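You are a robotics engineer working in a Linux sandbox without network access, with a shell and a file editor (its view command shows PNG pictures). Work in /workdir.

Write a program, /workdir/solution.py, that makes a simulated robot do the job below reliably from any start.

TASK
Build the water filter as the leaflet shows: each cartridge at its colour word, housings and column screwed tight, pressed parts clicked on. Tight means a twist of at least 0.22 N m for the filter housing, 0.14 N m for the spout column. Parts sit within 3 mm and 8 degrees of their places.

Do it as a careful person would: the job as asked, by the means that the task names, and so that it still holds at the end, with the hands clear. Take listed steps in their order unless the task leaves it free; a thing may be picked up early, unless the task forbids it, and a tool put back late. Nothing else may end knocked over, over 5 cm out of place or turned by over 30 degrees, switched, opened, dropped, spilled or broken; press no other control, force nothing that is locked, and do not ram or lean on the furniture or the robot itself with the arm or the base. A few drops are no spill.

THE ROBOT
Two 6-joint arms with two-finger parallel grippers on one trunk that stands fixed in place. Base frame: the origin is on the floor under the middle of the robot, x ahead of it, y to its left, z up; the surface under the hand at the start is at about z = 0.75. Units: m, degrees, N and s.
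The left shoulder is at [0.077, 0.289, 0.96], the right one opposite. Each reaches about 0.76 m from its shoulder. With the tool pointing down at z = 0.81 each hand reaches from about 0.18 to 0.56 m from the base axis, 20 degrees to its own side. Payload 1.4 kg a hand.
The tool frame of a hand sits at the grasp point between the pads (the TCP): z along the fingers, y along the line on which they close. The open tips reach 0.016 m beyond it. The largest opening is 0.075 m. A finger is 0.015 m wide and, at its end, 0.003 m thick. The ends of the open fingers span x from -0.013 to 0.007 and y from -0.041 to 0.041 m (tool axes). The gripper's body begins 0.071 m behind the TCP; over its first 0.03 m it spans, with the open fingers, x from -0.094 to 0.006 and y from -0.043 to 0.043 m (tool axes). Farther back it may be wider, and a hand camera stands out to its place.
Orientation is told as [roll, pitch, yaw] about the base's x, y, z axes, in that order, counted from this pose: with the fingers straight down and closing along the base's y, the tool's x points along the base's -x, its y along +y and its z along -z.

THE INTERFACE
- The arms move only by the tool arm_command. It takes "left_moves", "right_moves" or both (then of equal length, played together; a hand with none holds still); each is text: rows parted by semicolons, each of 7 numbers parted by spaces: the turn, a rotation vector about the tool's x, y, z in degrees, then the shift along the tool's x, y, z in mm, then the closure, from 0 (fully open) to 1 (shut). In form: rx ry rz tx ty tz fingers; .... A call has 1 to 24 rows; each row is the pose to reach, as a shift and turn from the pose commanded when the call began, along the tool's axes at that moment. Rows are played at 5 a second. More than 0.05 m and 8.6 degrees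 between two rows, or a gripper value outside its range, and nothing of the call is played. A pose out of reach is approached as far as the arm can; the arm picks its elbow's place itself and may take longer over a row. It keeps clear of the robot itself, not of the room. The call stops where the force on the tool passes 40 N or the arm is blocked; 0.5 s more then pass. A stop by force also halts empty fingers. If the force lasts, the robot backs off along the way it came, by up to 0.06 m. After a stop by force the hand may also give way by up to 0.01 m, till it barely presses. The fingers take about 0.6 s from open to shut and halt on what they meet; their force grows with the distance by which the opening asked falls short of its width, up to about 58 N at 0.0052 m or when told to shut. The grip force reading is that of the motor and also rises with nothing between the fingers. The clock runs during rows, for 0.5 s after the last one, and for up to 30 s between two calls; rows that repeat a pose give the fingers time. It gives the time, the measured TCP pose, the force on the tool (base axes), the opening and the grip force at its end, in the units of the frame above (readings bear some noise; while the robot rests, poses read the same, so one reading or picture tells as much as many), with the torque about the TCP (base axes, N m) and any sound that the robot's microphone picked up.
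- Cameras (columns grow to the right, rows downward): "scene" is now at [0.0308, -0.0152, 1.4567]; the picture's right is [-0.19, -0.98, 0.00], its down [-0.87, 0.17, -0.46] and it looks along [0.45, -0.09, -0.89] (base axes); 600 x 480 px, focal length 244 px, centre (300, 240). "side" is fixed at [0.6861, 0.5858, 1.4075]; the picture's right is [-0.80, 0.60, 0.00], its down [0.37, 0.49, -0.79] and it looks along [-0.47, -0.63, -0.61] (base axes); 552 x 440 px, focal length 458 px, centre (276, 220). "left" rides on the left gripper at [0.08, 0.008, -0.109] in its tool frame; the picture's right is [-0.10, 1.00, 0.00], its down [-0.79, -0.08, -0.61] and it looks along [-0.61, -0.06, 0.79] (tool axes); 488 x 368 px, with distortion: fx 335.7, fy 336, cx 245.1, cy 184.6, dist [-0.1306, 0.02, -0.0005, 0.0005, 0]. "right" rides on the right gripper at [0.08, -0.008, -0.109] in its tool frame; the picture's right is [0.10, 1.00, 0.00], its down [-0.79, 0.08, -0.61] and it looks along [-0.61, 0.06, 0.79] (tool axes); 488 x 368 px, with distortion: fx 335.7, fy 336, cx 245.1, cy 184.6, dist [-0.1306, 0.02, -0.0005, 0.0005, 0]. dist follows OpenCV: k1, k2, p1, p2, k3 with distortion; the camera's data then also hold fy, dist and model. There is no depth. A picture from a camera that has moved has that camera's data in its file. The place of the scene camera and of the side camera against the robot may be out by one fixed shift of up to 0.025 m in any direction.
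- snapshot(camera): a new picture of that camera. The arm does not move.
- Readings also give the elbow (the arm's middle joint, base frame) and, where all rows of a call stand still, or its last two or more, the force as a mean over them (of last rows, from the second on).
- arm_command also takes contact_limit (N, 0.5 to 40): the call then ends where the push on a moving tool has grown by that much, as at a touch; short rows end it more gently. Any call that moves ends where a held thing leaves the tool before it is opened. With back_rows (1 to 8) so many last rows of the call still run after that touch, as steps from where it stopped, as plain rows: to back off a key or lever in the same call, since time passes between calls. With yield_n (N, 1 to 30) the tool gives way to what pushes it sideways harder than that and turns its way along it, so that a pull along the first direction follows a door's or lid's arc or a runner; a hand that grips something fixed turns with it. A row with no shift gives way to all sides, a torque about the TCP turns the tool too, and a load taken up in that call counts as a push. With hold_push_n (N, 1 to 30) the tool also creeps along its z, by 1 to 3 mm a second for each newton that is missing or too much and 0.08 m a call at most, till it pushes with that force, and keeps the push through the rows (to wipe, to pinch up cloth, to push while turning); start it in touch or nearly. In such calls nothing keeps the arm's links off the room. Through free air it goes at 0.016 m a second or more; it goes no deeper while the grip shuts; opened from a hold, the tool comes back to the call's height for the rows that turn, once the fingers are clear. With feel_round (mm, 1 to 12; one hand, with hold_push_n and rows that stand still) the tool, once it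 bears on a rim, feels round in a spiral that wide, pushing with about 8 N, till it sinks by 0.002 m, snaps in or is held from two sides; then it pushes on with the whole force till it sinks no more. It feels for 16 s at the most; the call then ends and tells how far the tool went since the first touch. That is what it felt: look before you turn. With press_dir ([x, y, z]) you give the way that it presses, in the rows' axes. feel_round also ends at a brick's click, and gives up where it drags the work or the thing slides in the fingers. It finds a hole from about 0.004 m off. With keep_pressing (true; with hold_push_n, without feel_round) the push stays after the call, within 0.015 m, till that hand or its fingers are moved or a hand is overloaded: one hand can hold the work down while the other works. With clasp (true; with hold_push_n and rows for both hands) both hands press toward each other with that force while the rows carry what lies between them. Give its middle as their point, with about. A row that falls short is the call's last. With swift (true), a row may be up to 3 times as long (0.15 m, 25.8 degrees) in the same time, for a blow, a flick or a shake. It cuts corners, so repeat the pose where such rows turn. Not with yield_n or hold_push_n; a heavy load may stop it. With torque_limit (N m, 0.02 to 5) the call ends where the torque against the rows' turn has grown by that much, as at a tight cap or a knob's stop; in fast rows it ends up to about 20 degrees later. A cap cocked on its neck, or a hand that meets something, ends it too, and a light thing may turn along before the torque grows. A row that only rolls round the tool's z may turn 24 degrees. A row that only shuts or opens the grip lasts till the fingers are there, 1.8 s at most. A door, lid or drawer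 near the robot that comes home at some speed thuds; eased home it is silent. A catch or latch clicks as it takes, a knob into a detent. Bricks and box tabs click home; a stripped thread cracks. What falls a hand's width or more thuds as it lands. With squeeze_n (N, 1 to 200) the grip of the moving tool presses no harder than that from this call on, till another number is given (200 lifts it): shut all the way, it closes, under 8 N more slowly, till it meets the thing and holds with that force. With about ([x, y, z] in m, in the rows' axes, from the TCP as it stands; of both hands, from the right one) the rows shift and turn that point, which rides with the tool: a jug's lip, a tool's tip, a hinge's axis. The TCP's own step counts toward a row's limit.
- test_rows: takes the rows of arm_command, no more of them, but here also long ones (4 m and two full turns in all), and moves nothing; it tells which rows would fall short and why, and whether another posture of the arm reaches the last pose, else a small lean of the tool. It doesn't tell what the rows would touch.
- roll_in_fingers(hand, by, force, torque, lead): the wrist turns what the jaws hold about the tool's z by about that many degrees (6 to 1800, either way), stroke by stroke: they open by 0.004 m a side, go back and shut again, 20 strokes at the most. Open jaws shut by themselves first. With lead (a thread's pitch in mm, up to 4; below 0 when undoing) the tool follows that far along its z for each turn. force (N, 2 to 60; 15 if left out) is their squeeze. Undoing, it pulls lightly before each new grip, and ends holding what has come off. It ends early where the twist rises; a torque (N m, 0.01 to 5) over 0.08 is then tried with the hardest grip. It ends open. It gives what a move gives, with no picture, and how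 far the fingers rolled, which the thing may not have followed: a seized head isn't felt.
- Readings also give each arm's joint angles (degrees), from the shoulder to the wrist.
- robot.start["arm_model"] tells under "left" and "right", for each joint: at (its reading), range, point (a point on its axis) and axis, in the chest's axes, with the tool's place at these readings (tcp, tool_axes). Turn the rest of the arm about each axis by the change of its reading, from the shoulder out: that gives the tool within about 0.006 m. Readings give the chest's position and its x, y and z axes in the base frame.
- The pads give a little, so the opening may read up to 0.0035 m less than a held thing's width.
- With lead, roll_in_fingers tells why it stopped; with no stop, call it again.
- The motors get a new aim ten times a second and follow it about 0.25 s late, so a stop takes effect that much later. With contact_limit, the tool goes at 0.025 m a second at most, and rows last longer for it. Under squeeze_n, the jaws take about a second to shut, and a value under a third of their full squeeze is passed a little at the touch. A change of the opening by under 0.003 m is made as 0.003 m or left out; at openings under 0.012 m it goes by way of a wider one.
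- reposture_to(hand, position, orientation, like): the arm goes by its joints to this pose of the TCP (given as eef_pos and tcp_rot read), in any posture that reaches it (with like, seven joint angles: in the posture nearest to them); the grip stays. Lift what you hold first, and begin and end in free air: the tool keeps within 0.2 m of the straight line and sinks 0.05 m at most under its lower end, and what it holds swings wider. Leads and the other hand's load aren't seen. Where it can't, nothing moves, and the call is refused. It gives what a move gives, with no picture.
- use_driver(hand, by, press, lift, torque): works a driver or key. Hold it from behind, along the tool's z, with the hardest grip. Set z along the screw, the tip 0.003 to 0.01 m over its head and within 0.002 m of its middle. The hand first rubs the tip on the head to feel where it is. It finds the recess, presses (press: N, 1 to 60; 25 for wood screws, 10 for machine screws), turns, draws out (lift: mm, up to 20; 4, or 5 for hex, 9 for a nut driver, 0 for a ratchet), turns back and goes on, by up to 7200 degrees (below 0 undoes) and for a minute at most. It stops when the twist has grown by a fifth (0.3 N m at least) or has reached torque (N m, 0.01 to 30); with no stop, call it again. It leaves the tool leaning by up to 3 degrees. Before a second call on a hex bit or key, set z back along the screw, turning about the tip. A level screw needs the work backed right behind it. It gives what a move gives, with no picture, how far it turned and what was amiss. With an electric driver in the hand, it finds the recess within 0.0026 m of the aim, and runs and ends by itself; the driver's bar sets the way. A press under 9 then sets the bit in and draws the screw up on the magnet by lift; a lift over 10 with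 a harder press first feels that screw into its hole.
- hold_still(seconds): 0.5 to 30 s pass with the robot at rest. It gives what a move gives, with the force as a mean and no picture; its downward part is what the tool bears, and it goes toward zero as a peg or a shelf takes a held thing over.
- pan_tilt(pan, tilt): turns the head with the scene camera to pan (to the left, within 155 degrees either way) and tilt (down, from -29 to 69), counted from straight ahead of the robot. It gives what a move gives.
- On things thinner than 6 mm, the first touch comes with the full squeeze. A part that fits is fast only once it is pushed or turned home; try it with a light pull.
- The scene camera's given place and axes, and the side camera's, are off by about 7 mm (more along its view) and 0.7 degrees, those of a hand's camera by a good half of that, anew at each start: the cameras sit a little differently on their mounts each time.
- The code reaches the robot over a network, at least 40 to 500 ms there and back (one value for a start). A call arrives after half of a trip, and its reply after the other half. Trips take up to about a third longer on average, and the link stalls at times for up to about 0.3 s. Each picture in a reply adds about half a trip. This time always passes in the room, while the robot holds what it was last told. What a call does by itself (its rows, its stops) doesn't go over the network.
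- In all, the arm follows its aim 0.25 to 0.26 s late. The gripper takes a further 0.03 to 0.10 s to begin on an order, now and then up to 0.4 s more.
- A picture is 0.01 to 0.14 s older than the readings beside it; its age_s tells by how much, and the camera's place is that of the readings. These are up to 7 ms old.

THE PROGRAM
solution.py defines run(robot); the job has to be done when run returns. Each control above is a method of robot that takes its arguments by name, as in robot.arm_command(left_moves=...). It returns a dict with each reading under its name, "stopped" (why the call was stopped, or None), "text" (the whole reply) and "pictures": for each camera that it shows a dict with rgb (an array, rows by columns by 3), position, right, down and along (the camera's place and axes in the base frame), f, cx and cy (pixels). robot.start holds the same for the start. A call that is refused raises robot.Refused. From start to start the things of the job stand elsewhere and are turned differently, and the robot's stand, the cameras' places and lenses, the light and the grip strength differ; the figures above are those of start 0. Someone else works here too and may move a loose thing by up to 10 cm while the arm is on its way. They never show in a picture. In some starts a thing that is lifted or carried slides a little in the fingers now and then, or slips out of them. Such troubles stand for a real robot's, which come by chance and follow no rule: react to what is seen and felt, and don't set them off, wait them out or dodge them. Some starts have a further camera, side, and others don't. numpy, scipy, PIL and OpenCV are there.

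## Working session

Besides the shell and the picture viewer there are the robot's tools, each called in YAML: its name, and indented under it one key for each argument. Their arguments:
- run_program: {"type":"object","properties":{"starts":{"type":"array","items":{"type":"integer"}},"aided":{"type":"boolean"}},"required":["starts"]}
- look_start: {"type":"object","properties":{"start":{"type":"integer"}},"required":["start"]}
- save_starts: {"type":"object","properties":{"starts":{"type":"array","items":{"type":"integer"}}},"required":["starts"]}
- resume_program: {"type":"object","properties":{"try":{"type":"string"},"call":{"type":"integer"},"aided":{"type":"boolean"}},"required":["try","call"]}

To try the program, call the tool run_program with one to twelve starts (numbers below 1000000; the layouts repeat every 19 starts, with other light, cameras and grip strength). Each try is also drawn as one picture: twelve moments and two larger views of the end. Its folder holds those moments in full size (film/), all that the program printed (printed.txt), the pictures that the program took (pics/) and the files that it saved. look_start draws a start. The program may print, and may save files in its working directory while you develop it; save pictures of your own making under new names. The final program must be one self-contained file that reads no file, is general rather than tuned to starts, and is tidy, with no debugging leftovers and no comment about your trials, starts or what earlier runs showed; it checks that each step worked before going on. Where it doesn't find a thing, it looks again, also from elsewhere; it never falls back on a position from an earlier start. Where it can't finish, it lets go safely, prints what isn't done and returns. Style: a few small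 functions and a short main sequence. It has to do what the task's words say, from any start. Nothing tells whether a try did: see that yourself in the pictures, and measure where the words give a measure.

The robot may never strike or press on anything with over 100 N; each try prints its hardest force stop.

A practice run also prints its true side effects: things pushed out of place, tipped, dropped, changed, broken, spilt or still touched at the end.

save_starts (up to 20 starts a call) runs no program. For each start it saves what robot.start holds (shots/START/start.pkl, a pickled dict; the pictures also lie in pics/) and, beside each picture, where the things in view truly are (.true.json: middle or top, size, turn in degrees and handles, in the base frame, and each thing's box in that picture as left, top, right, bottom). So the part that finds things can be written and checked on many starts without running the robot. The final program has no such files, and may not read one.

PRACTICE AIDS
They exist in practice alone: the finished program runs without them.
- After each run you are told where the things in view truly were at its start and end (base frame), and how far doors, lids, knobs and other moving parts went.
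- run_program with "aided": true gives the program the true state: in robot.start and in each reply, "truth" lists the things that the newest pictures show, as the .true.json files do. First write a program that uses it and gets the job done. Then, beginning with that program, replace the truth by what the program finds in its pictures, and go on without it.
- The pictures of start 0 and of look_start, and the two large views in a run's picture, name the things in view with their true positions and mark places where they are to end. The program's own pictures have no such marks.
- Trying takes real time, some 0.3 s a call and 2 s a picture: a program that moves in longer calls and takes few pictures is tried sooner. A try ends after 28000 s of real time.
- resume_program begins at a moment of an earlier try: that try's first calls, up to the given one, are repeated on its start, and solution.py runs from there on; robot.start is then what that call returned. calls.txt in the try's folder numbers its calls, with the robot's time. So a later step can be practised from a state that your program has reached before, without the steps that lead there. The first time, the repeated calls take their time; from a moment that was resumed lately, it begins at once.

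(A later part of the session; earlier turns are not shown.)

```bash
cd /workdir && cat src/h_bench.py src/i_plan.py
```

```text
# ---------------------------------------------------------------- what stands on the table

BOX = np.array(list(itertools.product((-125, 125), (-63, 63), (0, 30)))) * MM
TRAY = TABLE + 3.7 * MM
SEEN = .2
# Places (x, y to the hand's own side), pitch and yaw from which a hand sees its half of the table.
SURVEY = ((.44, .05, 20, -90), (.34, .05, 10, -60), (.28, .15, 20, 60), (.28, .25, 20, 60), (.44, .25, 20, 90), (.52, .22, 35, 10),
          (.5, .38, 35, 0), (.34, .35, 20, 90), (.28, .35, 20, -60), (.24, .45, 10, -30), (.46, .46, 25, -45), (.24, .25, -5, 0))
# Pitches, and swings away from the arm's own heading, from which a hand looks at a point.
LOOKS = ((10, 0), (30, 0), (10, 50), (40, 30), (5, -50), (20, -35), (25, 60), (45, -25), (50, 0), (35, -50),
         (-10, 25), (0, 90), (0, -90), (-20, -30), (-25, 0))


def world():
    return np.eye(4)


def apart(A, B):
    return norm(A[:2, 3] - B[:2, 3])


def backdrop(x, y):
    """The room behind the work that the hands keep out of: for the leaflet's sloping stand and for all that is farther back."""
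    slope = [block((x + .17 + .04 * k, y - .14, TABLE), (x + .17 + .04 * k, y - .5, TABLE), .05, .022 * (k + 1)) for k in range(6)]
    return slope + [block((x + .44, -1, TABLE), (x + .44, 1, TABLE), .2, .5)]


class Thing:
    """A part, at its pose in the frame of what carries it: the table, the base or a hand."""

    def __init__(self, kind, T):
        self.kind, self.part, self.shape = kind, PARTS[kind], PARTS[kind].shape
        self.carrier, self.local, self.home, self.mounted, self.failed, self.turned = world, T, T, False, [], 0

    def put(self, T, carrier=None):
        self.carrier = carrier or self.carrier
        self.local = inv(self.carrier()) @ T

    def pose(self):
        return self.carrier() @ self.local

    def middle(self):
        return carry(self.pose(), UP * self.shape.height / 2)

    def top(self):
        return carry(self.pose(), self.shape.corners)[:, 2].max()

    def lies(self):
        return self.pose()[2, 2] < .5

    def under(self, T, shape):
        """Whether this thing stands under or inside that shape at the pose T."""
        return apart(self.pose(), T) < 15 * MM and self.top() < T[2, 3] + shape.height


class Bench:
    """The hands, the base and the parts: where they are, and how to see them and get by them."""

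    def __init__(self, robot):
        self.rig, self.things, self.vacant, self.phantoms, self.backdrop = Rig(), [], [], [], []
        self.hands = [Hand(robot, self.rig, side) for side in ('right', 'left')]

    def on_base(self, points):
        return (abs(carry(inv(self.rig.base()), points)[..., :2]) < BOX[-1, :2]).all(-1)

    def base_blocks(self):
        base = self.rig.base()
        deck = [block(*carry(base, [(x * MM, y * MM, DECK) for x in (-108, 108)]), 21 * MM) for y in (-42, 0, 42)]
        collars = [block(*carry(base, [hole, hole + UP * collar(hole)[0]]), collar(hole)[2], 3 * MM) for hole in HOLES]
        return deck + collars + [block(*carry(base, [PIN, PIN]), 4 * MM, 10 * MM)]

    def obstacles(self, hand):
        if not self.things:
            return [block(UP * .89, UP * .89, 2)] + self.backdrop
        blocks = [one for thing in self.things if thing is not hand.load for one in thing.shape.blocks(thing.pose())]
        return blocks + self.base_blocks() + self.backdrop + [block(UP * .762, UP * .762, 2)]

    def move(self, hand, goal):
        """Takes a hand to the goal by the lowest route that keeps clear of everything, with the other out of the way."""
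        for other in self.hands:
            if other is not hand and norm(other.pose()[:3, 3] - other.parking[:3, 3]) > .05:
                other.go(*self.route(other, other.parking))
        hand.go(*self.route(hand, goal))

    def route(self, hand, goal):
        start, balls, blocks = hand.pose(), hand.balls(), self.obstacles(hand)

        def margin(goals):
            poses = [start] + hand.path(goals)
            gaps = np.array([hand.gap(T, blocks) for T in poses])
            way = np.cumsum([0, *norm(np.diff([carry(T, balls[::9, :3])[:, :2] for T in poses], axis=0), axis=2).max(1)])
            spare = [(gaps - np.minimum(np.minimum(gaps[0] + slope * way, gaps[-1] + slope * (way[-1] - way)), most)).min() + 3 * MM
                     for slope, most in ((.3, 22 * MM), (1.5, 45 * MM))]
            wide = spare[1] / 8 if hand.load and hand.load.shape.tall else 0
            return min(spare[0], wide) - sum(not hand.reaches(T) for T in poses[1:-1]) * 4 * MM

        best = margin([goal]), [goal]
        for z in np.arange(min(start[2, 3], goal[2, 3]) + .02, 1.1, .02):
            if best[0] < 0:
                over = [hand.nearest(raised(T, z - T[2, 3])) for T in (start, goal) if z > T[2, 3] + 5 * MM]
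                goals = [*filter(hand.reaches, over), goal]
                best = max(best, (margin(goals), goals), key=lambda route: route[0])
        if best[0] < -4*MM: say('   ROUTE margin %.1f'%(best[0]*1000), [T[:3,3] for T in best[1]])
        return best[1]

    def mask(self, view, T=None, shape=None):
        """Tells a view what may hide this shape at the pose T or, with none, what may hide the base."""
        others = [thing for thing in self.things if thing.kind != 'seal'
                  and (T is None or not thing.under(raised(T, 9 * MM), shape))]
        beside_base = T is not None and carry(T, shape.corners)[:, 2].min() < TABLE + DECK - 12 * MM
        bodies = [carry(thing.pose(), body) for thing in others for body in thing.shape.bodies]
        view.mask(bodies + [carry(self.rig.base(), BOX)] * int(beside_base))

    def measure(self, view, thing, doubt, shifts=(), hidden=-1):
        """Fits a thing to a view from where it should be, and from the likeliest of these shifts away from there.
        Gives its pose and how well that suits."""
        T, shape = thing.pose(), thing.shape
        core = (shape if shape.tall and view.hand.load is thing else shape.core).sunk(hidden)
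        self.mask(view, T, shape)
        starts = [T]
        if len(shifts):
            scores = colour_score(view, core, T, shifts) * edge_score(view, core, T, shifts)[0]
            for _ in range(3):
                starts.append(frame(p=shifts[scores.argmax()]) @ T)
                scores[norm(shifts - shifts[scores.argmax()], axis=1) < 5 * MM] = 0
        if not shape.drums:
            starts = starts[:2] + [T @ twist([np.cos(a) / 6, np.sin(a) / 6, 0, 0, 0, 0]) for T in starts[:2] for a in range(6)]
        T, quality, seen = max((fit(view, core, thing.pose(), doubt, guess) for guess in starts), key=lambda found: found[1])
        if shape.keyed:
            T, quality, seen = fit_front(view, shape, thing.pose(), doubt, T)
        fitted(view, thing, T, quality, seen)
        return T, quality * min(seen / (.25 if len(shifts) else .1), 1)

    def see_base(self, view):
        """Fits the base: freely where its print shows that it has been pushed, else close to where it was."""
        rig, base, state = self.rig, self.rig.base(), copy.deepcopy((self.rig.x, self.rig.P))
        self.mask(view)
        rig.loosen_base(8, 4)
        seen = rig.see_base(view, (12, 5, 3, 2), base) and differ(base, rig.base(), 3, 1.2)
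        if not seen:
            rig.x, rig.P = state
            view.pose = rig.camera(view.hand)
            rig.loosen_base(1, .4)
            seen = rig.see_base(view)
        say('    base',seen,deg(inv(base)@self.rig.base())[2:5])
        return seen

    def vantages(self, hand, point):
        """Poses from which the hand's camera sees this point, as low as is safe."""
        middle = point + unit((hand.root[:3, 3] - point) * [1, 1, 0]) * min(.04, max(point[0] - .25, 0))
        blocks = self.obstacles(hand)
        for pitch, swing in LOOKS:
            R = tool(middle, pitch, hand.azimuth(middle) + swing * hand.outward)[:3, :3]
            eye, ray = R @ [.08, 0, -.109], R @ [-.35, 0, .937]
            poses = (frame(R, middle - eye + ray * (height + eye[2]) / ray[2]) for height in (.12, .15, .18, .21, .24))
            poses = (T for T in poses if not behind_trunk(T[:3, 3] + eye, point - [.025, 0, .015]) and hand.reaches(T)
                     and hand.gap(T, blocks) > 15 * MM)
            yield from itertools.islice(poses, 1)

    def find_base(self, hand):
        """Looks for the base, first where it was last seen."""
        spots = [np.array([x, y, TABLE + DECK]) for x, y in ((.47, -.09), (.36, -.05), (.55, -.1), (.45, .1), (.45, -.25))]
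        spots = [self.rig.base()[:3, 3] + UP * DECK] * 3 * self.rig.found + spots * 2
        for count in range(12):
            poses = list(self.vantages(hand, spots.pop(0)))
            if not poses:
                continue
            self.move(hand, poses[count % min(len(poses), 3)])
            view = hand.look()
            if self.things and self.see_base(view):
                return
            if self.things and count == 2:
                self.rig.loosen_base(60, 15)
            if not self.things or count >= 2:
                found, likeliest = self.rig.find_base(view)
                say('  find_base', hand.side, found, likeliest[:2,3], hand.aligned)
                if found:
                    return
                spots.insert(count % 2, likeliest[:3, 3] + UP * DECK)
        raise Mishap('the base was not found')

    def calibrate(self, hand):
        """Learns the errors of an arm by looking at the base from several sides."""
        self.find_base(hand)
        good = 0
        for T in list(self.vantages(hand, self.rig.base()[:3, 3] + UP * DECK)) * 2:
            if good < 5:
                self.move(hand, T)
                pre=inv(hand.pose())@self.rig.base()
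                good += self.rig.see_base(hand.look(), (10, 4, 2))
                say('  cal',good,hand.aligned,deg(pre@inv(inv(hand.pose())@self.rig.base())))
        if good < 3:
            raise Mishap('the base was not seen well enough')

    def survey(self, hand, jitter=0):
        """Views of the hand's half of the table."""
        views, hand.opening = [], 0
        for x, y, pitch, yaw in SURVEY:
            T = tool((x, y * hand.outward, .96), pitch, yaw * hand.outward + jitter)
            if hand.reaches(T) and hand.gap(T, self.obstacles(hand)) > 15 * MM:
                self.move(hand, T)
                views.append(hand.look())
                if not self.things:
                    self.rig.see_base(views[-1])
        return views

    def take_stock(self):
        """Finds the base, calibrates both arms on it and finds the parts."""
        views = []
        self.rig.forget()
        for hand in self.hands:
            hand.aligned, hand.opening = False, OPEN
            self.calibrate(hand)
            self.backdrop = backdrop(*self.rig.base()[:2, 3])
            views += self.survey(hand)
        self.rig.pin(lambda x: x[48:])
        for kind in PARTS:
            self.detect(views, kind)

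    def candidates(self, views, shape, middle, tiles, fallen):
        """Things of this shape that the views seem to show, with their scores. One that may have fallen is also sought
        lying, and on the base's deck."""
        bodies, base = [carry(thing.pose(), thing.shape.corners) for thing in self.things], self.rig.base()
        floors = [((*middle, TRAY if shape.drums else TRAY + 5 * MM), tiles, False), ((*base[:2, 3], TABLE + DECK), (3, 3), True)]
        for point, tiles, on_deck in floors[:1 + fallen]:
            for view in views:
                view.pose = self.rig.tool(view.hand.side, view.q) @ self.rig.mount(view.hand)
                view.mask(bodies + [carry(base, BOX)] * (not on_deck))
            for k, T in enumerate(shape.postures(point)[:None if fallen else 1]):
                shifts, scores = scan(views, shape.core, T, tiles)
                peaks = (scores == cv2.dilate(scores, np.ones((3, 3)))) & (scores > .08) & (self.on_base(point + shifts) == on_deck)
                for shift, score in zip(shifts[peaks], scores[peaks]):
                    yield score * (.8 if k else 1) * (.8 if on_deck else 1), frame(p=shift) @ T

    def detect(self, views, kind, middle=(.47, 0), tiles=(8, 15), leniency=1):
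        """Adds the things of this kind that the views show and that are missing."""
        def worth(score, thing):
            return score * .6 ** sum(norm(phantom.middle() - thing.middle()) < 15 * MM for phantom in phantoms)

        def in_the_way(other, thing):
            room = max(other.shape.radius + shape.radius - 8 * MM, 15 * MM)
            return (other.kind == kind or not other.mounted) and norm((other.middle() - thing.middle())[:2]) < room

        shape, phantoms = PARTS[kind].shape, [phantom for phantom in self.phantoms if phantom.kind == kind]
        least = .14 if kind in ('housing', 'orange cartridge', 'cap', 'knob', 'limiter') else .26
        found = [(score, Thing(kind, T)) for score, T in self.candidates(views, shape, middle, tiles, bool(phantoms))]
        for score, thing in sorted(found, key=lambda one: -worth(*one)):
            if self.missing(kind) and worth(score, thing) > least * leniency and not any(in_the_way(other, thing) for other in self.things):
                if shape.keyed:
                    thing.put(best_heading([view for view in views if view.sight(thing.middle()[None])[1][0]], shape, thing.pose()))
                thing.failed = [pose for phantom in phantoms for pose in phantom.failed]
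                self.things.append(thing)
                say('  found', kind, '%.2f'%score, (thing.middle()*1000).round(), round(np.degrees(heading(thing.pose()))), 'LYING' if thing.lies() else '')
        if self.missing(kind): say('  MISSING', kind)

    def missing(self, kind):
        return sum(thing.kind == kind for thing in self.things) < PARTS[kind].count

    @contextlib.contextmanager
    def wary_of(self, thing):
        """Meanwhile keeps the hands above wherever this thing may have got to."""
        top = [*thing.middle()[:2], TRAY + thing.shape.height]
        self.backdrop.append(block(top, top, .15))
        try:
            yield
        finally:
            self.backdrop.pop()

    def loose(self, kind):
        """The things of this kind that are yet to be mounted. With none at hand it looks for them, ever more widely."""
        def found():
            return [thing for thing in self.things if thing.kind == kind and not thing.mounted]

        for lost in [phantom for phantom in self.phantoms if phantom.kind == kind and self.missing(kind)][-1:]:
            with self.wary_of(lost):
                self.detect(self.look_round(lost.middle()), kind, lost.middle()[:2], (4, 4))
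        for jitter, leniency in (15, .9), (-15, .6):
            if not found():
                self.detect([view for hand in self.hands for view in self.survey(hand, jitter)], kind, leniency=leniency)
        if not found():
            raise Unfinished(f'no {kind} was found')
        return found()

    def nearer(self, point):
        return min(self.hands, key=lambda hand: norm(point - hand.root[:3, 3]))

    def look_round(self, point):
        """Views of the table round a point."""
        hand = self.nearer(point)
        views, hand.opening = [], 0
        for k, (x, y) in enumerate(point[:2] + [(0, 0), (.06, .06), (.06, -.06), (-.05, -.06), (-.05, .06)]):
            poses = list(self.vantages(hand, np.array([max(x, .2), y, TABLE + DECK])))
            if poses:
                self.move(hand, poses[k % len(poses)])
                views.append(hand.look())
        return views

    def lose(self, thing):
        """Forgets a thing that is not where it should be."""
        thing.put(thing.pose(), world)
        self.things.remove(thing)
        self.phantoms.append(thing)
        for hand in self.hands:
            hand.load = None if hand.load is thing else hand.load


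# ---------------------------------------------------------------- choosing how to hold a part

# The tool's pose in the part's frame, the height of the fingertips there, the part's width, and what speaks against it.
Grip = namedtuple('Grip', 'frame level width cost')
Plan = namedtuple('Plan', 'cost hand grip poses')
PITCHES = -27, -20, -15, -10, 0, 10, 20, 27, 34, 41, 48, 55, 62
ROOM = 17 * MM


def pitch_cost(pitch):
    return ((pitch - 18) / 20) ** 2


def pad_height(pitch):
    """How many millimetres the middle of the pads is above the fingertips."""
    return 6 * np.cos(rad(pitch)) + 6.5 * abs(np.sin(rad(pitch)))


def wall_grip(radius, level, pitch, turn, cost=0):
    """A grip on the wall of a ring, at the ring's +y side."""
    side = 1 if abs(turn) < 90 else -1
    T = flat(0, 0, 0, rad(turn)) @ tool((0, side * radius * MM, level * MM), pitch) @ frame(p=(-pitch / 7 * MM, 0, -16 * MM))
    return Grip(T, level * MM, 4.3 * MM, pitch_cost(pitch) + cost)


@functools.cache
def grips(kind):
    part, found = PARTS[kind], []
    for (rank, level), pitch, turn in itertools.product(enumerate(part.levels), PITCHES, part.turns):
        if kind == 'seal':
            found.append(wall_grip(WALL, level, pitch, turn))
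            continue
        height = level + pad_height(pitch)
        width = 2 * next(radius for _, high, radius, _ in part.shape.drums if high > level * MM)
        cost = pitch_cost(pitch) + rank * (4 if kind == 'housing' else 1) + (np.sin(rad(turn)) / .35) ** 2
        found.append(Grip(tool(UP * height * MM, pitch, turn) @ frame(p=(0, 0, -10 * MM)), level * MM, width, cost))
    return found


@functools.cache
def lying_grips(kind, righting=False):
    """Grips on a lying part: all, or those from over its top end, with which it can be stood up."""
    shape, found = PARTS[kind].shape, []
    along, pose = .58 * shape.height, shape.postures((0, 0, 0))[1]
    width = 2 * next(radius for _, high, radius, _ in shape.drums if high > along)
    for pitch, turn in itertools.product((-36, -31, *PITCHES[:-1]), (0, 180)):
        height = max(shape.radius - 2 * MM, pad_height(pitch) * MM)
        T = inv(pose) @ tool((along - shape.height / 2, 0, height), pitch, turn) @ frame(p=(0, 0, -10 * MM))
        found.append(Grip(T, along - 9 * MM, width, pitch_cost(pitch) / 4))
    return [grip for grip in found if not righting or grip.frame[2, 2] < -.4]


class Site:
    """A pose at which a thing is gripped or let go, and what stands round it. The hand has to reach it from above,
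    with the thing at least as high as rise, turned by each of the swings and pushing with this force. A round thing
    may have any heading. Seals lie on rails that run from front to back, and the fingers have to miss those."""

    def __init__(self, bench, thing, T, rise=0, swings=(0,), force=0, keyed=False):
        self.thing, self.T, self.rise, self.swings, self.force, self.known = thing, T, rise, swings, force, {}
        self.keyed = keyed or thing.shape.keyed or T[2, 2] < .5
        self.on_rails = thing.kind == 'seal' and not bench.on_base(T[:3, 3])
        others = [other for other in bench.things if other is not thing and not other.under(T, thing.shape)]
        self.beside = [one for other in others for one in other.shape.blocks(other.pose())] + bench.backdrop
        self.below = [block(UP * TABLE, UP * TRAY, 2)]
        (self.below if bench.on_base(T[:3, 3]) else self.beside).extend(bench.base_blocks())

    def cost(self, hand, grip, T):
        low = T @ grip.frame
        high = above(low, max(self.rise, clear_of(self.thing, grip)))
        q, width = [hand.joints(low), hand.joints(high)], min(grip.width + ROOM, OPEN)
        room = min(hand.room(one, width) for one in np.linspace(*q, 4)) / MM
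        if room <= -5 or low[1, 3] * hand.outward < -.25:
            return np.inf
        balls, wrist, q = gripper_balls(round(width, 3)), wrist_balls(q[0]), np.degrees(q)
        gap = min(clearance(low, balls, self.beside), clearance(low, balls[54:], self.below), clearance(hand.root, wrist, self.beside)) / MM
        limit = np.minimum(q - np.degrees(LOW), np.degrees(HIGH) - q).min()
        failed = sum(np.exp(-(norm(low - pose) / .3) ** 2 - (apart(low, pose) / .03) ** 2) for pose in self.thing.failed)
        sight = np.linspace([*carry(high, hand.mount[:3, 3]), 0], [*carry(T, UP * self.thing.shape.height / 2), 8 * MM], 6)
        hidden = 2.5 if behind_trunk(sight[0, :3], T[:3, 3] - [self.thing.shape.radius, 0, 0]) else min(-clearance(world(), sight, self.beside) / (8 * MM), 1.5)
        rails = self.on_rails * 4 * (abs(low[1, 1]) - .3)
        weak = 9 * (self.force > 0 and hand.room(hand.pressing(low, inv(grip.frame), self.force), grip.width) <= 0)
        faults = ((15 - gap) / 4, 7 - gap, (10 - room) / 4, -room, (-41 - q[0, 2]) / 5, (-48 - q[1, 2]) / 2.5, (8 - limit) / 3,
                  abs(q[0, 4]) / 50, abs(q[0, 5]) / 80, hidden, weak, rails)
        return (np.maximum(faults, 0) ** 2).sum() + 8 * failed if gap > 0 else np.inf

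    def turned(self, grip, yaw):
        """The thing's pose with which the tool has this heading."""
        angle = rad(yaw) - heading(self.T @ grip.frame)
        return self.T @ flat(0, 0, 0, angle) if self.thing.kind == 'seal' else swivelled(self.T, angle)

    def best(self, hand, grip):
        """The least cost of this grip here, and the thing's pose for it."""
        if (hand, id(grip)) not in self.known:
            yaws = 15 * (round(hand.azimuth(self.T[:3, 3]) / 15) + np.arange(-6, 7))
            rolls = (0, -17, 17) if self.T[2, 2] < .5 and self.thing.shape.tall else (0,)
            poses = [self.T @ flat(0, 0, 0, rad(roll)) for roll in rolls] if self.keyed else [self.turned(grip, yaw) for yaw in yaws]
            costs = np.array([self.cost(hand, grip, T) for T in poses] + [np.inf] * len(self.swings))
            costs = np.max([np.roll(costs, k) for k in self.swings], 0)
            self.known[hand, id(grip)] = costs.min(), poses[costs.argmin()]
        return self.known[hand, id(grip)]


def clear_of(thing, grip):
    """How far the hand has to rise for its fingers to be well clear of the thing."""
    return thing.shape.height - grip.level + 20 * MM


def plan(bench, choices, *sites):
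    """The hand and the grip that serve best at all these sites."""
    best = Plan(np.inf, None, None, None)
    for grip, hand in itertools.product(sorted(choices, key=lambda grip: grip.cost), bench.hands):
        cost, poses = grip.cost, []
        for site in sites:
            if cost < best.cost:
                more, T = site.best(hand, grip)
                cost, poses = cost + more, poses + [T]
        if cost < best.cost:
            best = Plan(cost, hand, grip, poses)
    return best


def plan_transfer(bench, thing, target):
    """The best plan to take a thing to the target or, where no one grip will do, to a free spot on the way.
    Also tells which of these it is. A thing that lies is first stood up, or laid where it can be stood up."""
    def onward(spot):
        if spot.T[2, 2] < .5:
            return plan(bench, lying_grips(thing.kind, righting=True), spot).cost + 25
        return plan(bench, grips(thing.kind), spot, target).cost

    source, choices = Site(bench, thing, thing.pose()), (lying_grips if thing.lies() else grips)(thing.kind)
    best = plan(bench, [] if thing.lies() else choices, source, target)
    total, direct = best.cost, True
    for T in free_spots(bench, thing):
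        if total > 14 and (thing.lies() or apart(T, thing.pose()) > 30 * MM):
            spot = Site(bench, thing, T)
            first = plan(bench, choices, source, spot)
            cost = first.cost + 6 + (onward(spot) if first.cost + 6 < total else 0)
            if cost < total:
                best, total, direct = first, cost, False
    return total, best, direct


def free_spots(bench, thing):
    """Poses at which a thing can be put down: where others stood before, and on the base's deck. One that lies may be
    laid again, and need not be brought quite upright, as it then drops onto its foot. The spout stands only on its peg."""
    if thing.kind == 'spout':
        return [thing.home]
    shape, points = thing.shape, bench.vacant + [carry(bench.rig.base(), (x * MM, -38 * MM, DECK)) for x in (-90, 0, 75)]
    blocks = [one for other in bench.things if other is not thing for one in other.shape.blocks(other.pose())] + bench.base_blocks()[3:]
    poses = [flat(*point, rad(degrees)) for point in points if clearance(frame(p=point), np.array([[0, 0, 0, shape.radius]]), blocks) > 3 * MM
             for degrees in range(0, 360, 45 if shape.keyed else 360)]
    if not thing.lies():
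        return poses
    rod = np.linspace([0, 0, 0, shape.radius], [0, 0, shape.height, shape.radius], 6)
    return ([T @ frame(turn(1, rad(side * (4 if shape.tall else 14)))) for T in poses for side in (-1, 1)]
            + [T for point in bench.vacant for T in shape.postures(point)[1::5 if shape.tall else 1]
               if clearance(T, rod, blocks + bench.base_blocks()) > 5 * MM])


def plan_strokes(bench, thing):
    """The hand, the grip, the thing's pose at the start and the angle of the longest stroke that turns it."""
    site, best = Site(bench, thing, thing.pose()), (-np.inf,)
    for hand, grip in itertools.product(bench.hands, grips(thing.kind)):
        poses = [site.turned(grip, hand.azimuth(site.T[:3, 3]) + yaw) for yaw in range(90, -91, -10)]
        costs = [site.cost(hand, grip, T) for T in poses]
        for first, last in itertools.combinations(range(len(poses)), 2):
            worth = 6 * np.log(min(last - first, 14)) - max(costs[first:last + 1]) / 2 - grip.cost / 4 + grip.level / (10 * MM)
            if worth > best[0] and last - first <= 14:
                best = worth, hand, grip, poses[first], 10 * (last - first)
    if len(best) == 1:
        raise Mishap(f'there is no room to turn the {thing.kind}')
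    return best[1:]
```

```bash
cd /workdir && cat src/j_skills.py src/k_job.py
```

```text
# ---------------------------------------------------------------- picking and putting

def sightings(bench, hand, thing):
    """Views of a thing: from where the hand is, and then from other sides."""
    middle = thing.middle()
    for T in itertools.chain([None], itertools.islice(bench.vantages(hand, middle), 3)):
        if T is not None:
            bench.move(hand, T)
        view = hand.look()
        if bench.on_base(middle):
            bench.see_base(view)
        yield view


def locate(bench, view, thing, shifts=()):
    """Notes where the view shows a loose thing. True if it does. In a search, a poor fit is tried in other postures too."""
    def settled(T, z):
        return T if ring or T[2, 2] < .5 else flat(*T[:2, 3], z, heading(T)) @ frame(turn(1, rad(thing.part.lean)))

    def measured(T):
        thing.put(T)
        doubt = (spread((7, 7, 1), (5, 5, 2.5)) if ring else spread((6, 3, .1), (2.5, 5, 5), shape.height / 2) if thing.lies()
                 else spread((.3, .3, 1), (5, 5, 1.8)))
        return bench.measure(view, thing, doubt, shifts)

    old, shape, ring = thing.pose(), thing.shape, thing.kind == 'seal'
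    floor = np.r_[thing.middle()[:2], TABLE + DECK if bench.on_base(thing.middle()) else TRAY]
    others = [T for T in shape.postures(floor) if not shape.tall or thing.lies() and not differ(old, T, 25, 10)]
    T, quality = measured(settled(old, floor[2]))
    if shape.slender and len(shifts) and quality < .5:
        T, quality = max([(T, quality), *map(measured, others)], key=lambda found: found[1] + .12 * (found[0] is T))
    seen = quality >= (.33 if thing.kind in ('column', 'strainer', 'elbow', 'seal') else SEEN)
    thing.put(settled(T, T[2, 3]) if seen else old)
    return seen


def holds(hand, grip):
    return -3 * MM < hand.width - grip.width < 2.2 * MM


def pick_up(bench, hand, thing, grip):
    """Grips a thing from above, and lifts it."""
    if apart(hand.pose(), thing.pose() @ grip.frame) > 12 * MM or differ(hand.pose(), thing.pose() @ grip.frame, 200, 15):
        bench.move(hand, above(thing.pose() @ grip.frame, clear_of(thing, grip)))
    hand.go(above(thing.pose() @ grip.frame, 10 * MM), step=15 * MM)
    hand.go(thing.pose() @ grip.frame, step=5 * MM, free=False)
    if thing.kind != 'seal' and locate(bench, hand.look(), thing) and differ(hand.pose(), thing.pose() @ grip.frame, 3.5, 5):
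        hand.go(thing.pose() @ grip.frame, step=5 * MM, free=False)
    say('   at grasp', deg(inv(thing.pose() @ grip.frame) @ hand.pose()))
    if not differ(hand.pose(), thing.pose() @ grip.frame, 9, 8):
        hand.jaws(0, 6 if thing.kind == 'seal' else 2, squeeze_n=thing.part.squeeze)
    say('   width %.1f of %.1f' % (hand.width*1000, grip.width*1000))
    if not holds(hand, grip):
        if hand.width < grip.width / 2:
            bench.lose(thing)
        withdraw(hand, thing, grip)
        raise Mishap(f'the fingers missed the {thing.kind}')
    if thing.kind not in ('seal', 'spout') and not thing.lies() and not bench.on_base(thing.middle()):
        bench.vacant.append(thing.pose()[:3, 3])
    hand.load, hand.grip, thing.home = thing, grip, thing.pose()
    thing.put(thing.pose(), hand.pose)
    thing.local[1, 3] -= carry(thing.local, (0, WALL * MM * (thing.kind == 'seal'), grip.level))[1]
    gripped = hand.pose()
    lifted = above(gripped, min(clear_of(thing, grip), 35 * MM))
    hand.go(lifted, step=10 * MM)
    say('   lag %.1f' % ((lifted[2,3]-hand.pose()[2,3])*1000))
    if thing.kind == 'seal' and lifted[2, 3] - hand.pose()[2, 3] > 7.5 * MM:
        hand.go(gripped, step=3 * MM, free=False)
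        let_go(hand, thing.pose(), world)
        raise Mishap('the tray came up with the seal')
    if thing.shape.tall:
        glance(bench, hand)
    if hand.grip.level > grip.level + 8 * MM:
        say('   SLID %.1f' % ((hand.grip.level-grip.level)*1000))
        hand.go(hand.nearest(raised(hand.pose(), hand.grip.level - grip.level)), step=10 * MM)


def withdraw(hand, thing, grip):
    """Eases off, opens and rises clear of the thing."""
    hand.play(hand.q)
    hand.jaws(grip.width + ROOM)
    hand.go(hand.nearest(above(hand.pose(), clear_of(thing, grip))), step=12 * MM)


def let_go(hand, T, carrier):
    thing, hand.load = hand.load, None
    thing.put(T, carrier)
    withdraw(hand, thing, hand.grip)


def in_fingers(bench, view, thing, grip):
    """The pose of a held thing that has either kept its place in the fingers or slid, and how well that suits the view."""
    def shifts(depth):
        ahead = unit(np.cross(view.tool[:3, 1], UP))
        return np.array([ahead * x + UP * z for x in np.arange(-7.5, 8, 1.5) for z in np.arange(1.5, -depth, -1.5)]) * MM

    if thing.kind == 'seal':
        kept, slid = bench.measure(view, thing, spread(4, 3)), bench.measure(view, thing, spread(12, 7), grid(15, 2 * MM))
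        return slid if slid[1] > 1.35 * kept[1] or kept[1] < SEEN else kept
    lean, depth = (2.5, min((thing.shape.height - grip.level) / MM, 54)) if thing.shape.tall else (1, 5)
    kept = bench.measure(view, thing, spread((.7, 1 if thing.shape.keyed else lean, 1), (2.5, 1.5, 2), grip.level), shifts(2))
    slid = bench.measure(view, thing, spread((1, 7, 1), (3, 1.5, depth / 2), grip.level), shifts(depth))
    if thing.kind == 'spout':
        return slid if slid[1] > kept[1] + .02 else kept
    gain = np.subtract(*(agreement(view, thing.shape, T, level=True)[0] for T, _ in (slid, kept)))
    lower = slid[0][2, 3] < kept[0][2, 3] + 2 * MM
    return slid if lower and gain > .15 and slid[1] > kept[1] or kept[1] < SEEN and gain > 0 else kept


def inspect(bench, hand):
    """Looks how the held thing lies in the fingers. Gives the view."""
    thing, view = hand.load, hand.look()
    T, quality = in_fingers(bench, view, thing, hand.grip)
    if quality < SEEN or not holds(hand, hand.grip):
        raise Mishap(f'the {thing.kind} does not lie well in the fingers')
    level = hand.grip.level + thing.pose()[2, 3] - T[2, 3]
    thing.put(T)
    hand.grip = hand.grip._replace(frame=inv(thing.local), level=level)
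    return view


def glance(bench, hand):
    """Notes how the held thing lies in the fingers, if that can be seen."""
    if not hand.load.lies():
        with contextlib.suppress(Mishap):
            inspect(bench, hand)


def put_down(bench, hand, T):
    """Puts the held thing down at the pose T."""
    bench.move(hand, hand.holding(raised(T, 20 * MM)))
    glance(bench, hand)
    hand.go(hand.holding(raised(T, 10 * MM)), hand.holding(raised(T, -5 * MM)), step=4 * MM, free=False)
    say('   put down', deg(inv(T) @ hand.load.pose()))
    let_go(hand, frame(T[:3, :3] if hand.load.lies() else turn(2, heading(T)), (*hand.load.pose()[:2, 3], T[2, 3])), world)


def still_there(bench, hand, thing, grip):
    """Takes the hand over a thing, and looks whether that is where it was last seen."""
    T, hand.opening = thing.pose(), min(grip.width + ROOM, OPEN)
    bench.move(hand, above(T @ grip.frame, clear_of(thing, grip)))
    with bench.wary_of(thing):
        seen = any(locate(bench, view, thing, grid(15, 2 * MM)) for view in sightings(bench, hand, thing))
    if not seen:
        say('  NOT THERE')
        bench.lose(thing)
    return seen and not differ(T, thing.pose(), 9, 12)


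def fetch(bench, kind, seat):
    """Gets a part of this kind into a hand that can take it to the seat, if need be by way of a spot between."""
    for _ in range(10):
        things = bench.loose(kind)
        target = seat_site(bench, things[0], seat)
        thing = min(things, key=lambda thing: min(plan(bench, grips(kind), Site(bench, thing, thing.pose()), target).cost, 20)
                    + 30 * apart(thing.pose(), target.T) + 40 * thing.lies())
        total, (_, hand, grip, poses), direct = plan_transfer(bench, thing, target)
        if total == np.inf:
            bench.lose(thing)
            raise Mishap(f'no hand can get at the {kind}')
        say('  plan', kind, (thing.pose()[:3,3]*1000).round(), '%.1f'%total, hand.side, 'direct' if direct else 'RELAY', about(poses[0] @ grip.frame), about(poses[1] @ grip.frame), 'level %d'%round(grip.level*1000))
        thing.put(poses[0])
        try:
            if still_there(bench, hand, thing, grip) and Site(bench, thing, thing.pose()).cost(hand, grip, thing.pose()) < total + 6:
                pick_up(bench, hand, thing, grip)
        except Mishap:
            thing.failed.append(poses[0] @ grip.frame)
            raise
        if hand.load and direct:
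            return hand
        if hand.load:
            put_down(bench, hand, poses[1])
    raise Mishap(f'the {kind} could not be fetched')


def recover(bench, keep):
    """After a mishap: gets the hands clear, and puts down what they still hold unless it is to be kept."""
    for hand in bench.hands:
        thing = hand.load
        if thing:
            thing.failed.append(hand.pose())
        hand.play(hand.q)
        if thing and not holds(hand, hand.grip):
            bench.lose(thing)
        if not hand.load:
            hand.jaws(max(hand.width + ROOM * (hand.opening < hand.width), hand.opening))
        for _ in range(8):
            if hand.gap(hand.pose(), bench.obstacles(hand)) < 5 * MM:
                hand.go(hand.nearest(raised(hand.pose(), 25 * MM)), step=12 * MM)
        if hand.load and not keep:
            spots = [Site(bench, thing, T).best(hand, hand.grip) for T in free_spots(bench, thing)]
            cost, T = min(spots, key=lambda spot: spot[0], default=(np.inf, None))
            if cost < np.inf:
                put_down(bench, hand, T)


# ---------------------------------------------------------------- mounting

# Where to feel for a hole, along and across the hand's heading.
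SEARCH = np.array([(1.7 * (i + j % 2 / 2), 1.5 * j, 0) for i in range(-5, 6) for j in range(-3, 4)]) * MM
ROCKING = (0, 0), (0, 4), (0, -4), (4, 0), (-4, 0), (0, 0)
PRESSED = {'elbow': 21, 'knob': 26, 'spout': 18}
# The thread's lead, and the twist to tighten it to, as read with the joints' friction in it.
THREADS = {'housing': (3 * MM, .5), 'column': (2 * MM, .42)}
SLEEVES = 'cap', *PRESSED, *THREADS
TURNS, FIRST_TURN = 3 * 360, 45
COLLAR = Shape([(0, 14, 23, CLEAR)])
ASKEW = frame(turn(0, rad(-16.5)), (0, MM, 7.5 * MM)), frame(turn(0, rad(-22)), (0, 3 * MM, 8.5 * MM))
PINCHES = [wall_grip(24, .5, pitch, turn + off, (off / 15) ** 2)._replace(width=8 * MM)
           for pitch in PITCHES for turn in (0, 180) for off in (0, 15, -15, 30, -30, 45, -45)]


def seat_site(bench, thing, seat):
    T = bench.rig.base() @ seat
    tops = [other.top() - T[2, 3] for other in bench.things if other is not thing and other.under(T, thing.shape)]
    rise = max(tops + [thing.part.entry * MM]) + 12 * MM
    return Site(bench, thing, T, rise, range(4 if thing.kind in THREADS else 1), PRESSED.get(thing.kind, 0))


def approach(bench, hand, seat):
    """Brings the held thing over its seat. Gives the pose that it is to have, as the camera sees it from there."""
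    thing, sure = hand.load, False
    for _ in range(4):
        site = seat_site(bench, thing, seat)
        cost, T = site.best(hand, hand.grip)
        if cost == np.inf:
            break
        goal, local = hand.holding(raised(T, site.rise)), inv(bench.rig.base()) @ T
        bench.move(hand, goal)
        view = inspect(bench, hand)
        sure |= bench.see_base(view)
        T = bench.rig.base() @ local
        for support in bench.things:
            if support.mounted and support.shape.height > 50 * MM and apart(support.pose(), T) < 15 * MM:
                seen, quality = bench.measure(view, support, spread(.4, (1.5, 1.5, 1)), grid(7, 2 * MM))
                if quality >= SEEN:
                    T, sure = frame(p=(seen - support.pose())[:3] @ [0, 0, support.shape.height, 1]) @ T, True
        if not sure:
            bench.find_base(hand)
            sure = True
        elif not differ(goal, hand.holding(raised(T, site.rise)), 7, 5):
            return T
    raise Mishap(f'the {thing.kind} could not be brought to its place')


def feel_in(hand, T):
    """Gives, one after the other, poses near T over which the held thing seems to go in. As the camera errs most along
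    its line of sight, the height at which the rim is felt tells on which side the hole is, and how high the seat."""
    part, axes = hand.load.part, turn(2, heading(hand.pose() @ frame(DOWN)))
    depth, needed = {'housing': (4, -7), 'column': (7, 3.3)}.get(hand.load.kind, (8, 3.3))
    offsets, rims, rise = list(SEARCH), [], 0
    for _ in range(14):
        likeliest = np.clip(.85 * (np.median(rims) - .8 * MM), -4 * MM, 4 * MM) if rims and needed > 0 else 0
        offset = offsets.pop(norm(np.subtract(offsets, [likeliest, 0, 0]) * [1, 1.4, 1], axis=1).argmin())
        seat = frame(p=axes @ offset + UP * rise) @ T
        say('     offset', offset[:2]*1000)
        felt = hand.peck(raised(seat, part.entry * MM), depth * MM)
        if felt > needed * MM:
            yield seat
        rims.append(felt - rise)
        rise = np.clip(-rims[0] - MM, 0, 5 * MM) * (needed > 0)
        hand.go(hand.holding(raised(seat, (part.entry + 7) * MM)), step=5 * MM, free=False)
    raise Mishap(f'the {hand.load.kind} did not go in')


def set_in(hand, T):
    """Lowers the held thing onto its seat near the pose T, till it rests there. Gives that seat."""
    hand.heard, entry = '', hand.load.part.entry * MM
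    needed = min(entry / 2 + MM, 1 if hand.load.kind in SLEEVES else hand.grip.level - 2.5 * MM)
    for seat in feel_in(hand, T):
        hand.go(hand.holding(seat), step=4 * MM, free=False)
        height = hand.push(seat, 2.3)
        say('    pushed', deg(inv(seat) @ hand.load.pose()))
        if entry - height > needed or 'snap' in hand.heard:
            return seat


def press_on(hand, seat):
    """Pushes the held thing ever harder till it clicks. True if it does."""
    most = PRESSED[hand.load.kind]
    pushes = [(force, 0, 0) for force in np.linspace(3, most, 5)[1:]] + [(most + 4, *lean) for lean in ROCKING]
    for force, *lean in pushes:
        if 'snap' not in hand.heard:
            hand.push(seat @ twist([*rad(lean), 0, 0, 0, 0]), force)
            say('    push %.0f'%force, lean, '%.1f'%(hand.height_over(seat)*1000), hand.heard, hand.robot.last[hand.side+'_ft_force'], hand.robot.last[hand.side+'_ft_torque'])
    hand.push(seat, 0)
    say('    eased', deg(inv(seat) @ hand.load.pose()))
    return 'snap' in hand.heard


def click_on(hand, T):
    """Sets the held thing in and clicks it on. Where it stays silent, it may have stood on a rim that is lower than it looked."""
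    for _ in range(2):
        if press_on(hand, set_in(hand, T)):
            return
        T = raised(T, hand.height_over(T) - hand.load.part.entry * MM)
    raise Mishap(f'the {hand.load.kind} did not click')


def swing(hand, T, G, first, last, step=7, **options):
    """Turns the tool, whose pose in the frame T is G, clockwise round T's upright from one angle to another.
    Gives the angle reached, and whether a twist stopped it."""
    angles = np.linspace(first, last, int(abs(last - first) / step) + 2)[1:]
    poses = [T @ flat(0, 0, 0, -rad(angle)) @ G for angle in angles]
    stopped = hand.follow(poses, free=last < first, swift=step > 8, **options)
    return -np.degrees(heading(inv(T) @ hand.pose() @ inv(G))), stopped


def start_thread(hand, T):
    """Turns the held thing onto its thread till a pull shows that it has caught."""
    for seat in feel_in(hand, T):
        height = hand.push(seat, 2)
        swing(hand, raised(seat, height - 2 * MM), hand.grip.frame, 0, FIRST_TURN)
        turned = seat @ flat(0, 0, 0, -rad(FIRST_TURN))
        lift = hand.push(turned, -3) - height
        say('    thread height %.1f lift %.1f'%(height*1000, lift*1000))
        if lift < 5 * MM:
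            hand.push(turned, 0)
            hand.load.turned = FIRST_TURN
            return
        swing(hand, raised(seat, height + lift), hand.grip.frame, FIRST_TURN, 0)


def tighten(hand, T, G, first, last, torque):
    """Turns on in small steps till the twist at rest is this high. Gives the angle reached, and whether it is."""
    for aim in np.arange(first + 2, last + 1, 2):
        angle, _ = swing(hand, T, G, aim - 1, aim, rest=2)
        say('      static %.0f %.1f'%(aim-first,angle-first), hand.torque, hand.heard)
        if hand.torque >= torque:
            break
    return angle, hand.torque >= torque


def screw_home(bench, thing, seat):
    """Turns a thing down its thread stroke by stroke, and tightens it slowly."""
    (lead, torque), base = THREADS[thing.kind], bench.rig.base
    hand, grip, start, span = plan_strokes(bench, thing)
    say('  strokes', hand.side, about(start @ grip.frame), span, 'level %d'%round(grip.level*1000))
    hand.opening = min(grip.width + ROOM, OPEN)
    ready = raised(start @ grip.frame, clear_of(thing, grip))
    bench.move(hand, ready)
    found = (bench.measure(view, thing, spread(.3, (1.5, 1.5, 3)), grid(11, 2 * MM)) for view in sightings(bench, hand, thing))
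    axis = next((T for T, quality in found if quality >= SEEN), None)
    low = flat(*(thing.pose() if axis is None else axis)[:2, 3], (base() @ seat)[2, 3], heading(start))
    angle, snug = 0, False
    if differ(hand.pose(), ready, 15, 8):
        bench.move(hand, ready)
    hand.go(raised(low, lead * max(TURNS - thing.turned, 0) / 360) @ grip.frame, step=10 * MM)
    for _ in range(2 * TURNS // span):
        T = raised(low, lead * max(TURNS - thing.turned, 0) / 360)
        first = min(angle, max(span / 2 - 15, 0)) if snug else 0
        swing(hand, T, grip.frame, angle, first, 15)
        hand.jaws(0, squeeze_n=58 if snug else 20)
        if not holds(hand, grip):
            if axis is None:
                bench.lose(thing)
            raise Mishap(f'the fingers missed the {thing.kind}')
        if snug:
            angle, stopped = tighten(hand, T, grip.frame, first, min(first + 32, span), torque)
        elif thing.turned + span < TURNS - 40:
            angle, stopped = swing(hand, T, grip.frame, first, span, 13)
        else:
            angle, stopped = swing(hand, T, grip.frame, first, span, torque_limit=.15)
        thing.turned += angle - first
        say('    stroke', snug, '%.0f..%.0f'%(first, angle), 'turned %.0f'%thing.turned, stopped, hand.robot.last[hand.side+'_ft_torque'], deg(inv(T) @ hand.pose() @ inv(grip.frame))[3:], hand.heard)
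        if snug and stopped:
            withdraw(hand, thing, grip)
            return check_seated(bench, hand, thing, seat)
        snug = stopped
        hand.opening = grip.width + ROOM
    raise Mishap(f'the {thing.kind} did not come tight')


def low_side(view, seat):
    """How surely a seal is round the collar at the seat, and the heading of its low side if it hangs askew there."""
    ring, eye, found = circle(UP * 2.3 * MM, WALL * MM, 0, 48)[0], carry(inv(seat), view.pose[:3, 3]), []
    for angle, askew in (None, None), *itertools.product(rad(range(0, 360, 15)), ASKEW):
        points = ring if angle is None else carry(flat(0, 0, 0, angle) @ askew, ring)
        pixels, seen = view.sight(points, seat)
        seen &= COLLAR.visible(points, eye)
        found.append((sample(likeness(view, BLACK), pixels)[seen].sum() / 255 / (seen.sum() + 1) - .12 * (angle is None), angle))
    say('    seal flat %.2f'%found[0][0], 'hang %.2f %.0f'%(max(found[1:])[0], np.degrees(max(found[1:])[1])))
    return max(found, key=lambda one: one[0])


def lay_seal(hand, T):
    """Lowers the held seal over its collar till the fingertips are at the rim."""
    tips = carry(hand.holding(T), np.array([(6.5, 0, 16), (-6, 0, 16)]) * MM)[:, 2].min()
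    low = hand.holding(raised(T, T[2, 3] - MM - tips))
    hand.go(raised(low, 12 * MM), low, step=3 * MM, free=False)
    say('    release', deg(inv(T) @ hand.load.pose()))


def settle_seal(bench, hand, thing):
    """Where a seal hangs askew on its collar, pinches its low side to the collar and lifts that till it falls."""
    for _ in range(4):
        found = (low_side(view, thing.pose()) for view in sightings(bench, hand, thing))
        sure, angle = next((one for one in found if one[0] > .5), (0, None))
        if not sure:
            bench.lose(thing)
        if angle is None:
            break
        site = Site(bench, thing, thing.pose() @ flat(0, 0, 0, angle), 35 * MM, keyed=True)
        _, hand, grip, poses = plan(bench, PINCHES, site)
        if not hand:
            raise Mishap('no hand can get at the seal that hangs askew')
        hand.opening = grip.width + ROOM
        say('    pinch', hand.side, about(poses[0] @ grip.frame))
        bench.move(hand, raised(poses[0] @ grip.frame, 35 * MM))
        hand.go(poses[0] @ grip.frame, step=4 * MM, free=False)
        hand.jaws(0, 6, squeeze_n=3)
        say('    width %.1f'%(hand.width*1000), deg(inv(poses[0] @ grip.frame) @ hand.pose()), SEALS(thing))
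        hand.go(raised(hand.pose(), 26 * MM), step=3 * MM, free=False, until='left the tool')
        say('    width %.1f'%(hand.width*1000), deg(inv(poses[0] @ grip.frame) @ hand.pose()), SEALS(thing))
        hand.jaws(grip.width + ROOM)
        hand.go(raised(poses[0] @ grip.frame, 40 * MM), step=10 * MM)
    if angle is not None or not sure:
        raise Mishap('the seal did not lie down round its collar')
    thing.mounted = True


def check_seated(bench, hand, thing, seat):
    """Looks, if need be from several sides, whether a thing sits on its seat. Gives how far it is turned, in degrees."""
    thing.put(bench.rig.base() @ seat, bench.rig.base)
    hidden = -1 if thing.kind in SLEEVES else thing.part.entry * MM
    for view in sightings(bench, hand, thing):
        T, quality = bench.measure(view, thing, spread(1, (1.5, 1.5, 2)), grid(5, 2 * MM), hidden)
        angle = heading(inv(thing.pose()) @ T)
        if quality >= SEEN and not differ(T, swivelled(thing.pose(), angle), 4.5, 7):
            thing.mounted = True
            return np.degrees(angle)
    bench.lose(thing)
    raise Mishap(f'the {thing.kind} was not seen on its seat')


def turn_back(bench, hand, thing, angle):
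    """Turns a thing that the hand has just mounted clockwise by this angle."""
    T, grip = thing.pose(), hand.grip
    start = swivelled(T, rad(angle / 2)) @ grip.frame
    bench.move(hand, raised(start, clear_of(thing, grip)))
    hand.go(start, step=5 * MM, free=False)
    hand.jaws(0, squeeze_n=30)
    swing(hand, T, grip.frame, -angle / 2, angle / 2, 2, torque_limit=.3)
    say('    turn back %.1f'%angle, hand.torque, hand.width)
    withdraw(hand, thing, grip)


def mount(bench, kind, seat):
    """Puts a part of this kind on its seat, or goes on with one that is on the way there."""
    started = [thing for thing in bench.things if thing.kind == kind and thing.carrier == bench.rig.base and not thing.mounted]
    if started and kind in THREADS:
        return screw_home(bench, started[0], seat)
    if started and kind == 'seal':
        return settle_seal(bench, bench.nearer(started[0].pose()[:3, 3]), started[0])
    hand = next((hand for hand in bench.hands if hand.load), None) or fetch(bench, kind, seat)
    thing, T = hand.load, approach(bench, hand, seat)
    if kind == 'seal':
        lay_seal(hand, T)
        let_go(hand, raised(bench.rig.base() @ seat, -thing.part.seat * MM), bench.rig.base)
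        say('    truth', SEALS(thing))
        return settle_seal(bench, hand, thing)
    if kind in THREADS:
        start_thread(hand, T)
        let_go(hand, raised(bench.rig.base() @ seat, 3 * THREADS[kind][0]), bench.rig.base)
        return screw_home(bench, thing, seat)
    (click_on if kind in PRESSED else set_in)(hand, T)
    let_go(hand, bench.rig.base() @ seat, bench.rig.base)
    for _ in range(3):
        angle = check_seated(bench, hand, thing, seat)
        if not thing.shape.keyed or abs(angle) < 5:
            break
        turn_back(bench, hand, thing, angle)


# ---------------------------------------------------------------- the job

def leaflet(rig):
    """The parts and their places on the base, in the leaflet's order."""
    colours = 'white cartridge', 'black cartridge', 'orange cartridge'
    sockets = sorted(range(3), key=lambda k: carry(rig.base(), SOCKETS[k])[1])
    return ([('seal', SOCKETS[k]) for k in sockets] + [(colours[k], SOCKETS[k]) for k in sockets]
            + [(kind, SOCKETS[k]) for kind in ('cap', 'housing') for k in sockets]
            + [('strainer', INLET), ('limiter', OUTLET), ('elbow', INLET), ('column', OUTLET), ('knob', PIN), ('spout', OUTLET)])


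def persist(bench, action, *arguments):
    """Does a step, and tries again after a mishap."""
    for attempt in range(6):
        try:
            if attempt:
                recover(bench, keep=attempt % 2 or arguments[:1] == ('spout',))
            return action(bench, *arguments)
        except Mishap as mishap:
            say('  MISHAP', mishap)
            trouble = mishap
    raise Unfinished(trouble)


def run(robot):
    bench, steps = Bench(robot), None
    try:
        persist(bench, Bench.take_stock)
        steps = leaflet(bench.rig)
        while steps:
            kind, place = steps[0]
            mark(bench, steps)
            persist(bench, mount, kind, flat(*place + UP * PARTS[kind].seat * MM, -np.pi / 2))
            steps.pop(0)
    except Unfinished as trouble:
        print(f'Stopped: {trouble}. Not mounted:', ', '.join(kind for kind, _ in steps) if steps else 'all parts')
        with contextlib.suppress(Mishap):
            recover(bench, keep=False)
    for hand in bench.hands:
        with contextlib.suppress(Mishap):
            hand.go(*bench.route(hand, hand.parking))
```

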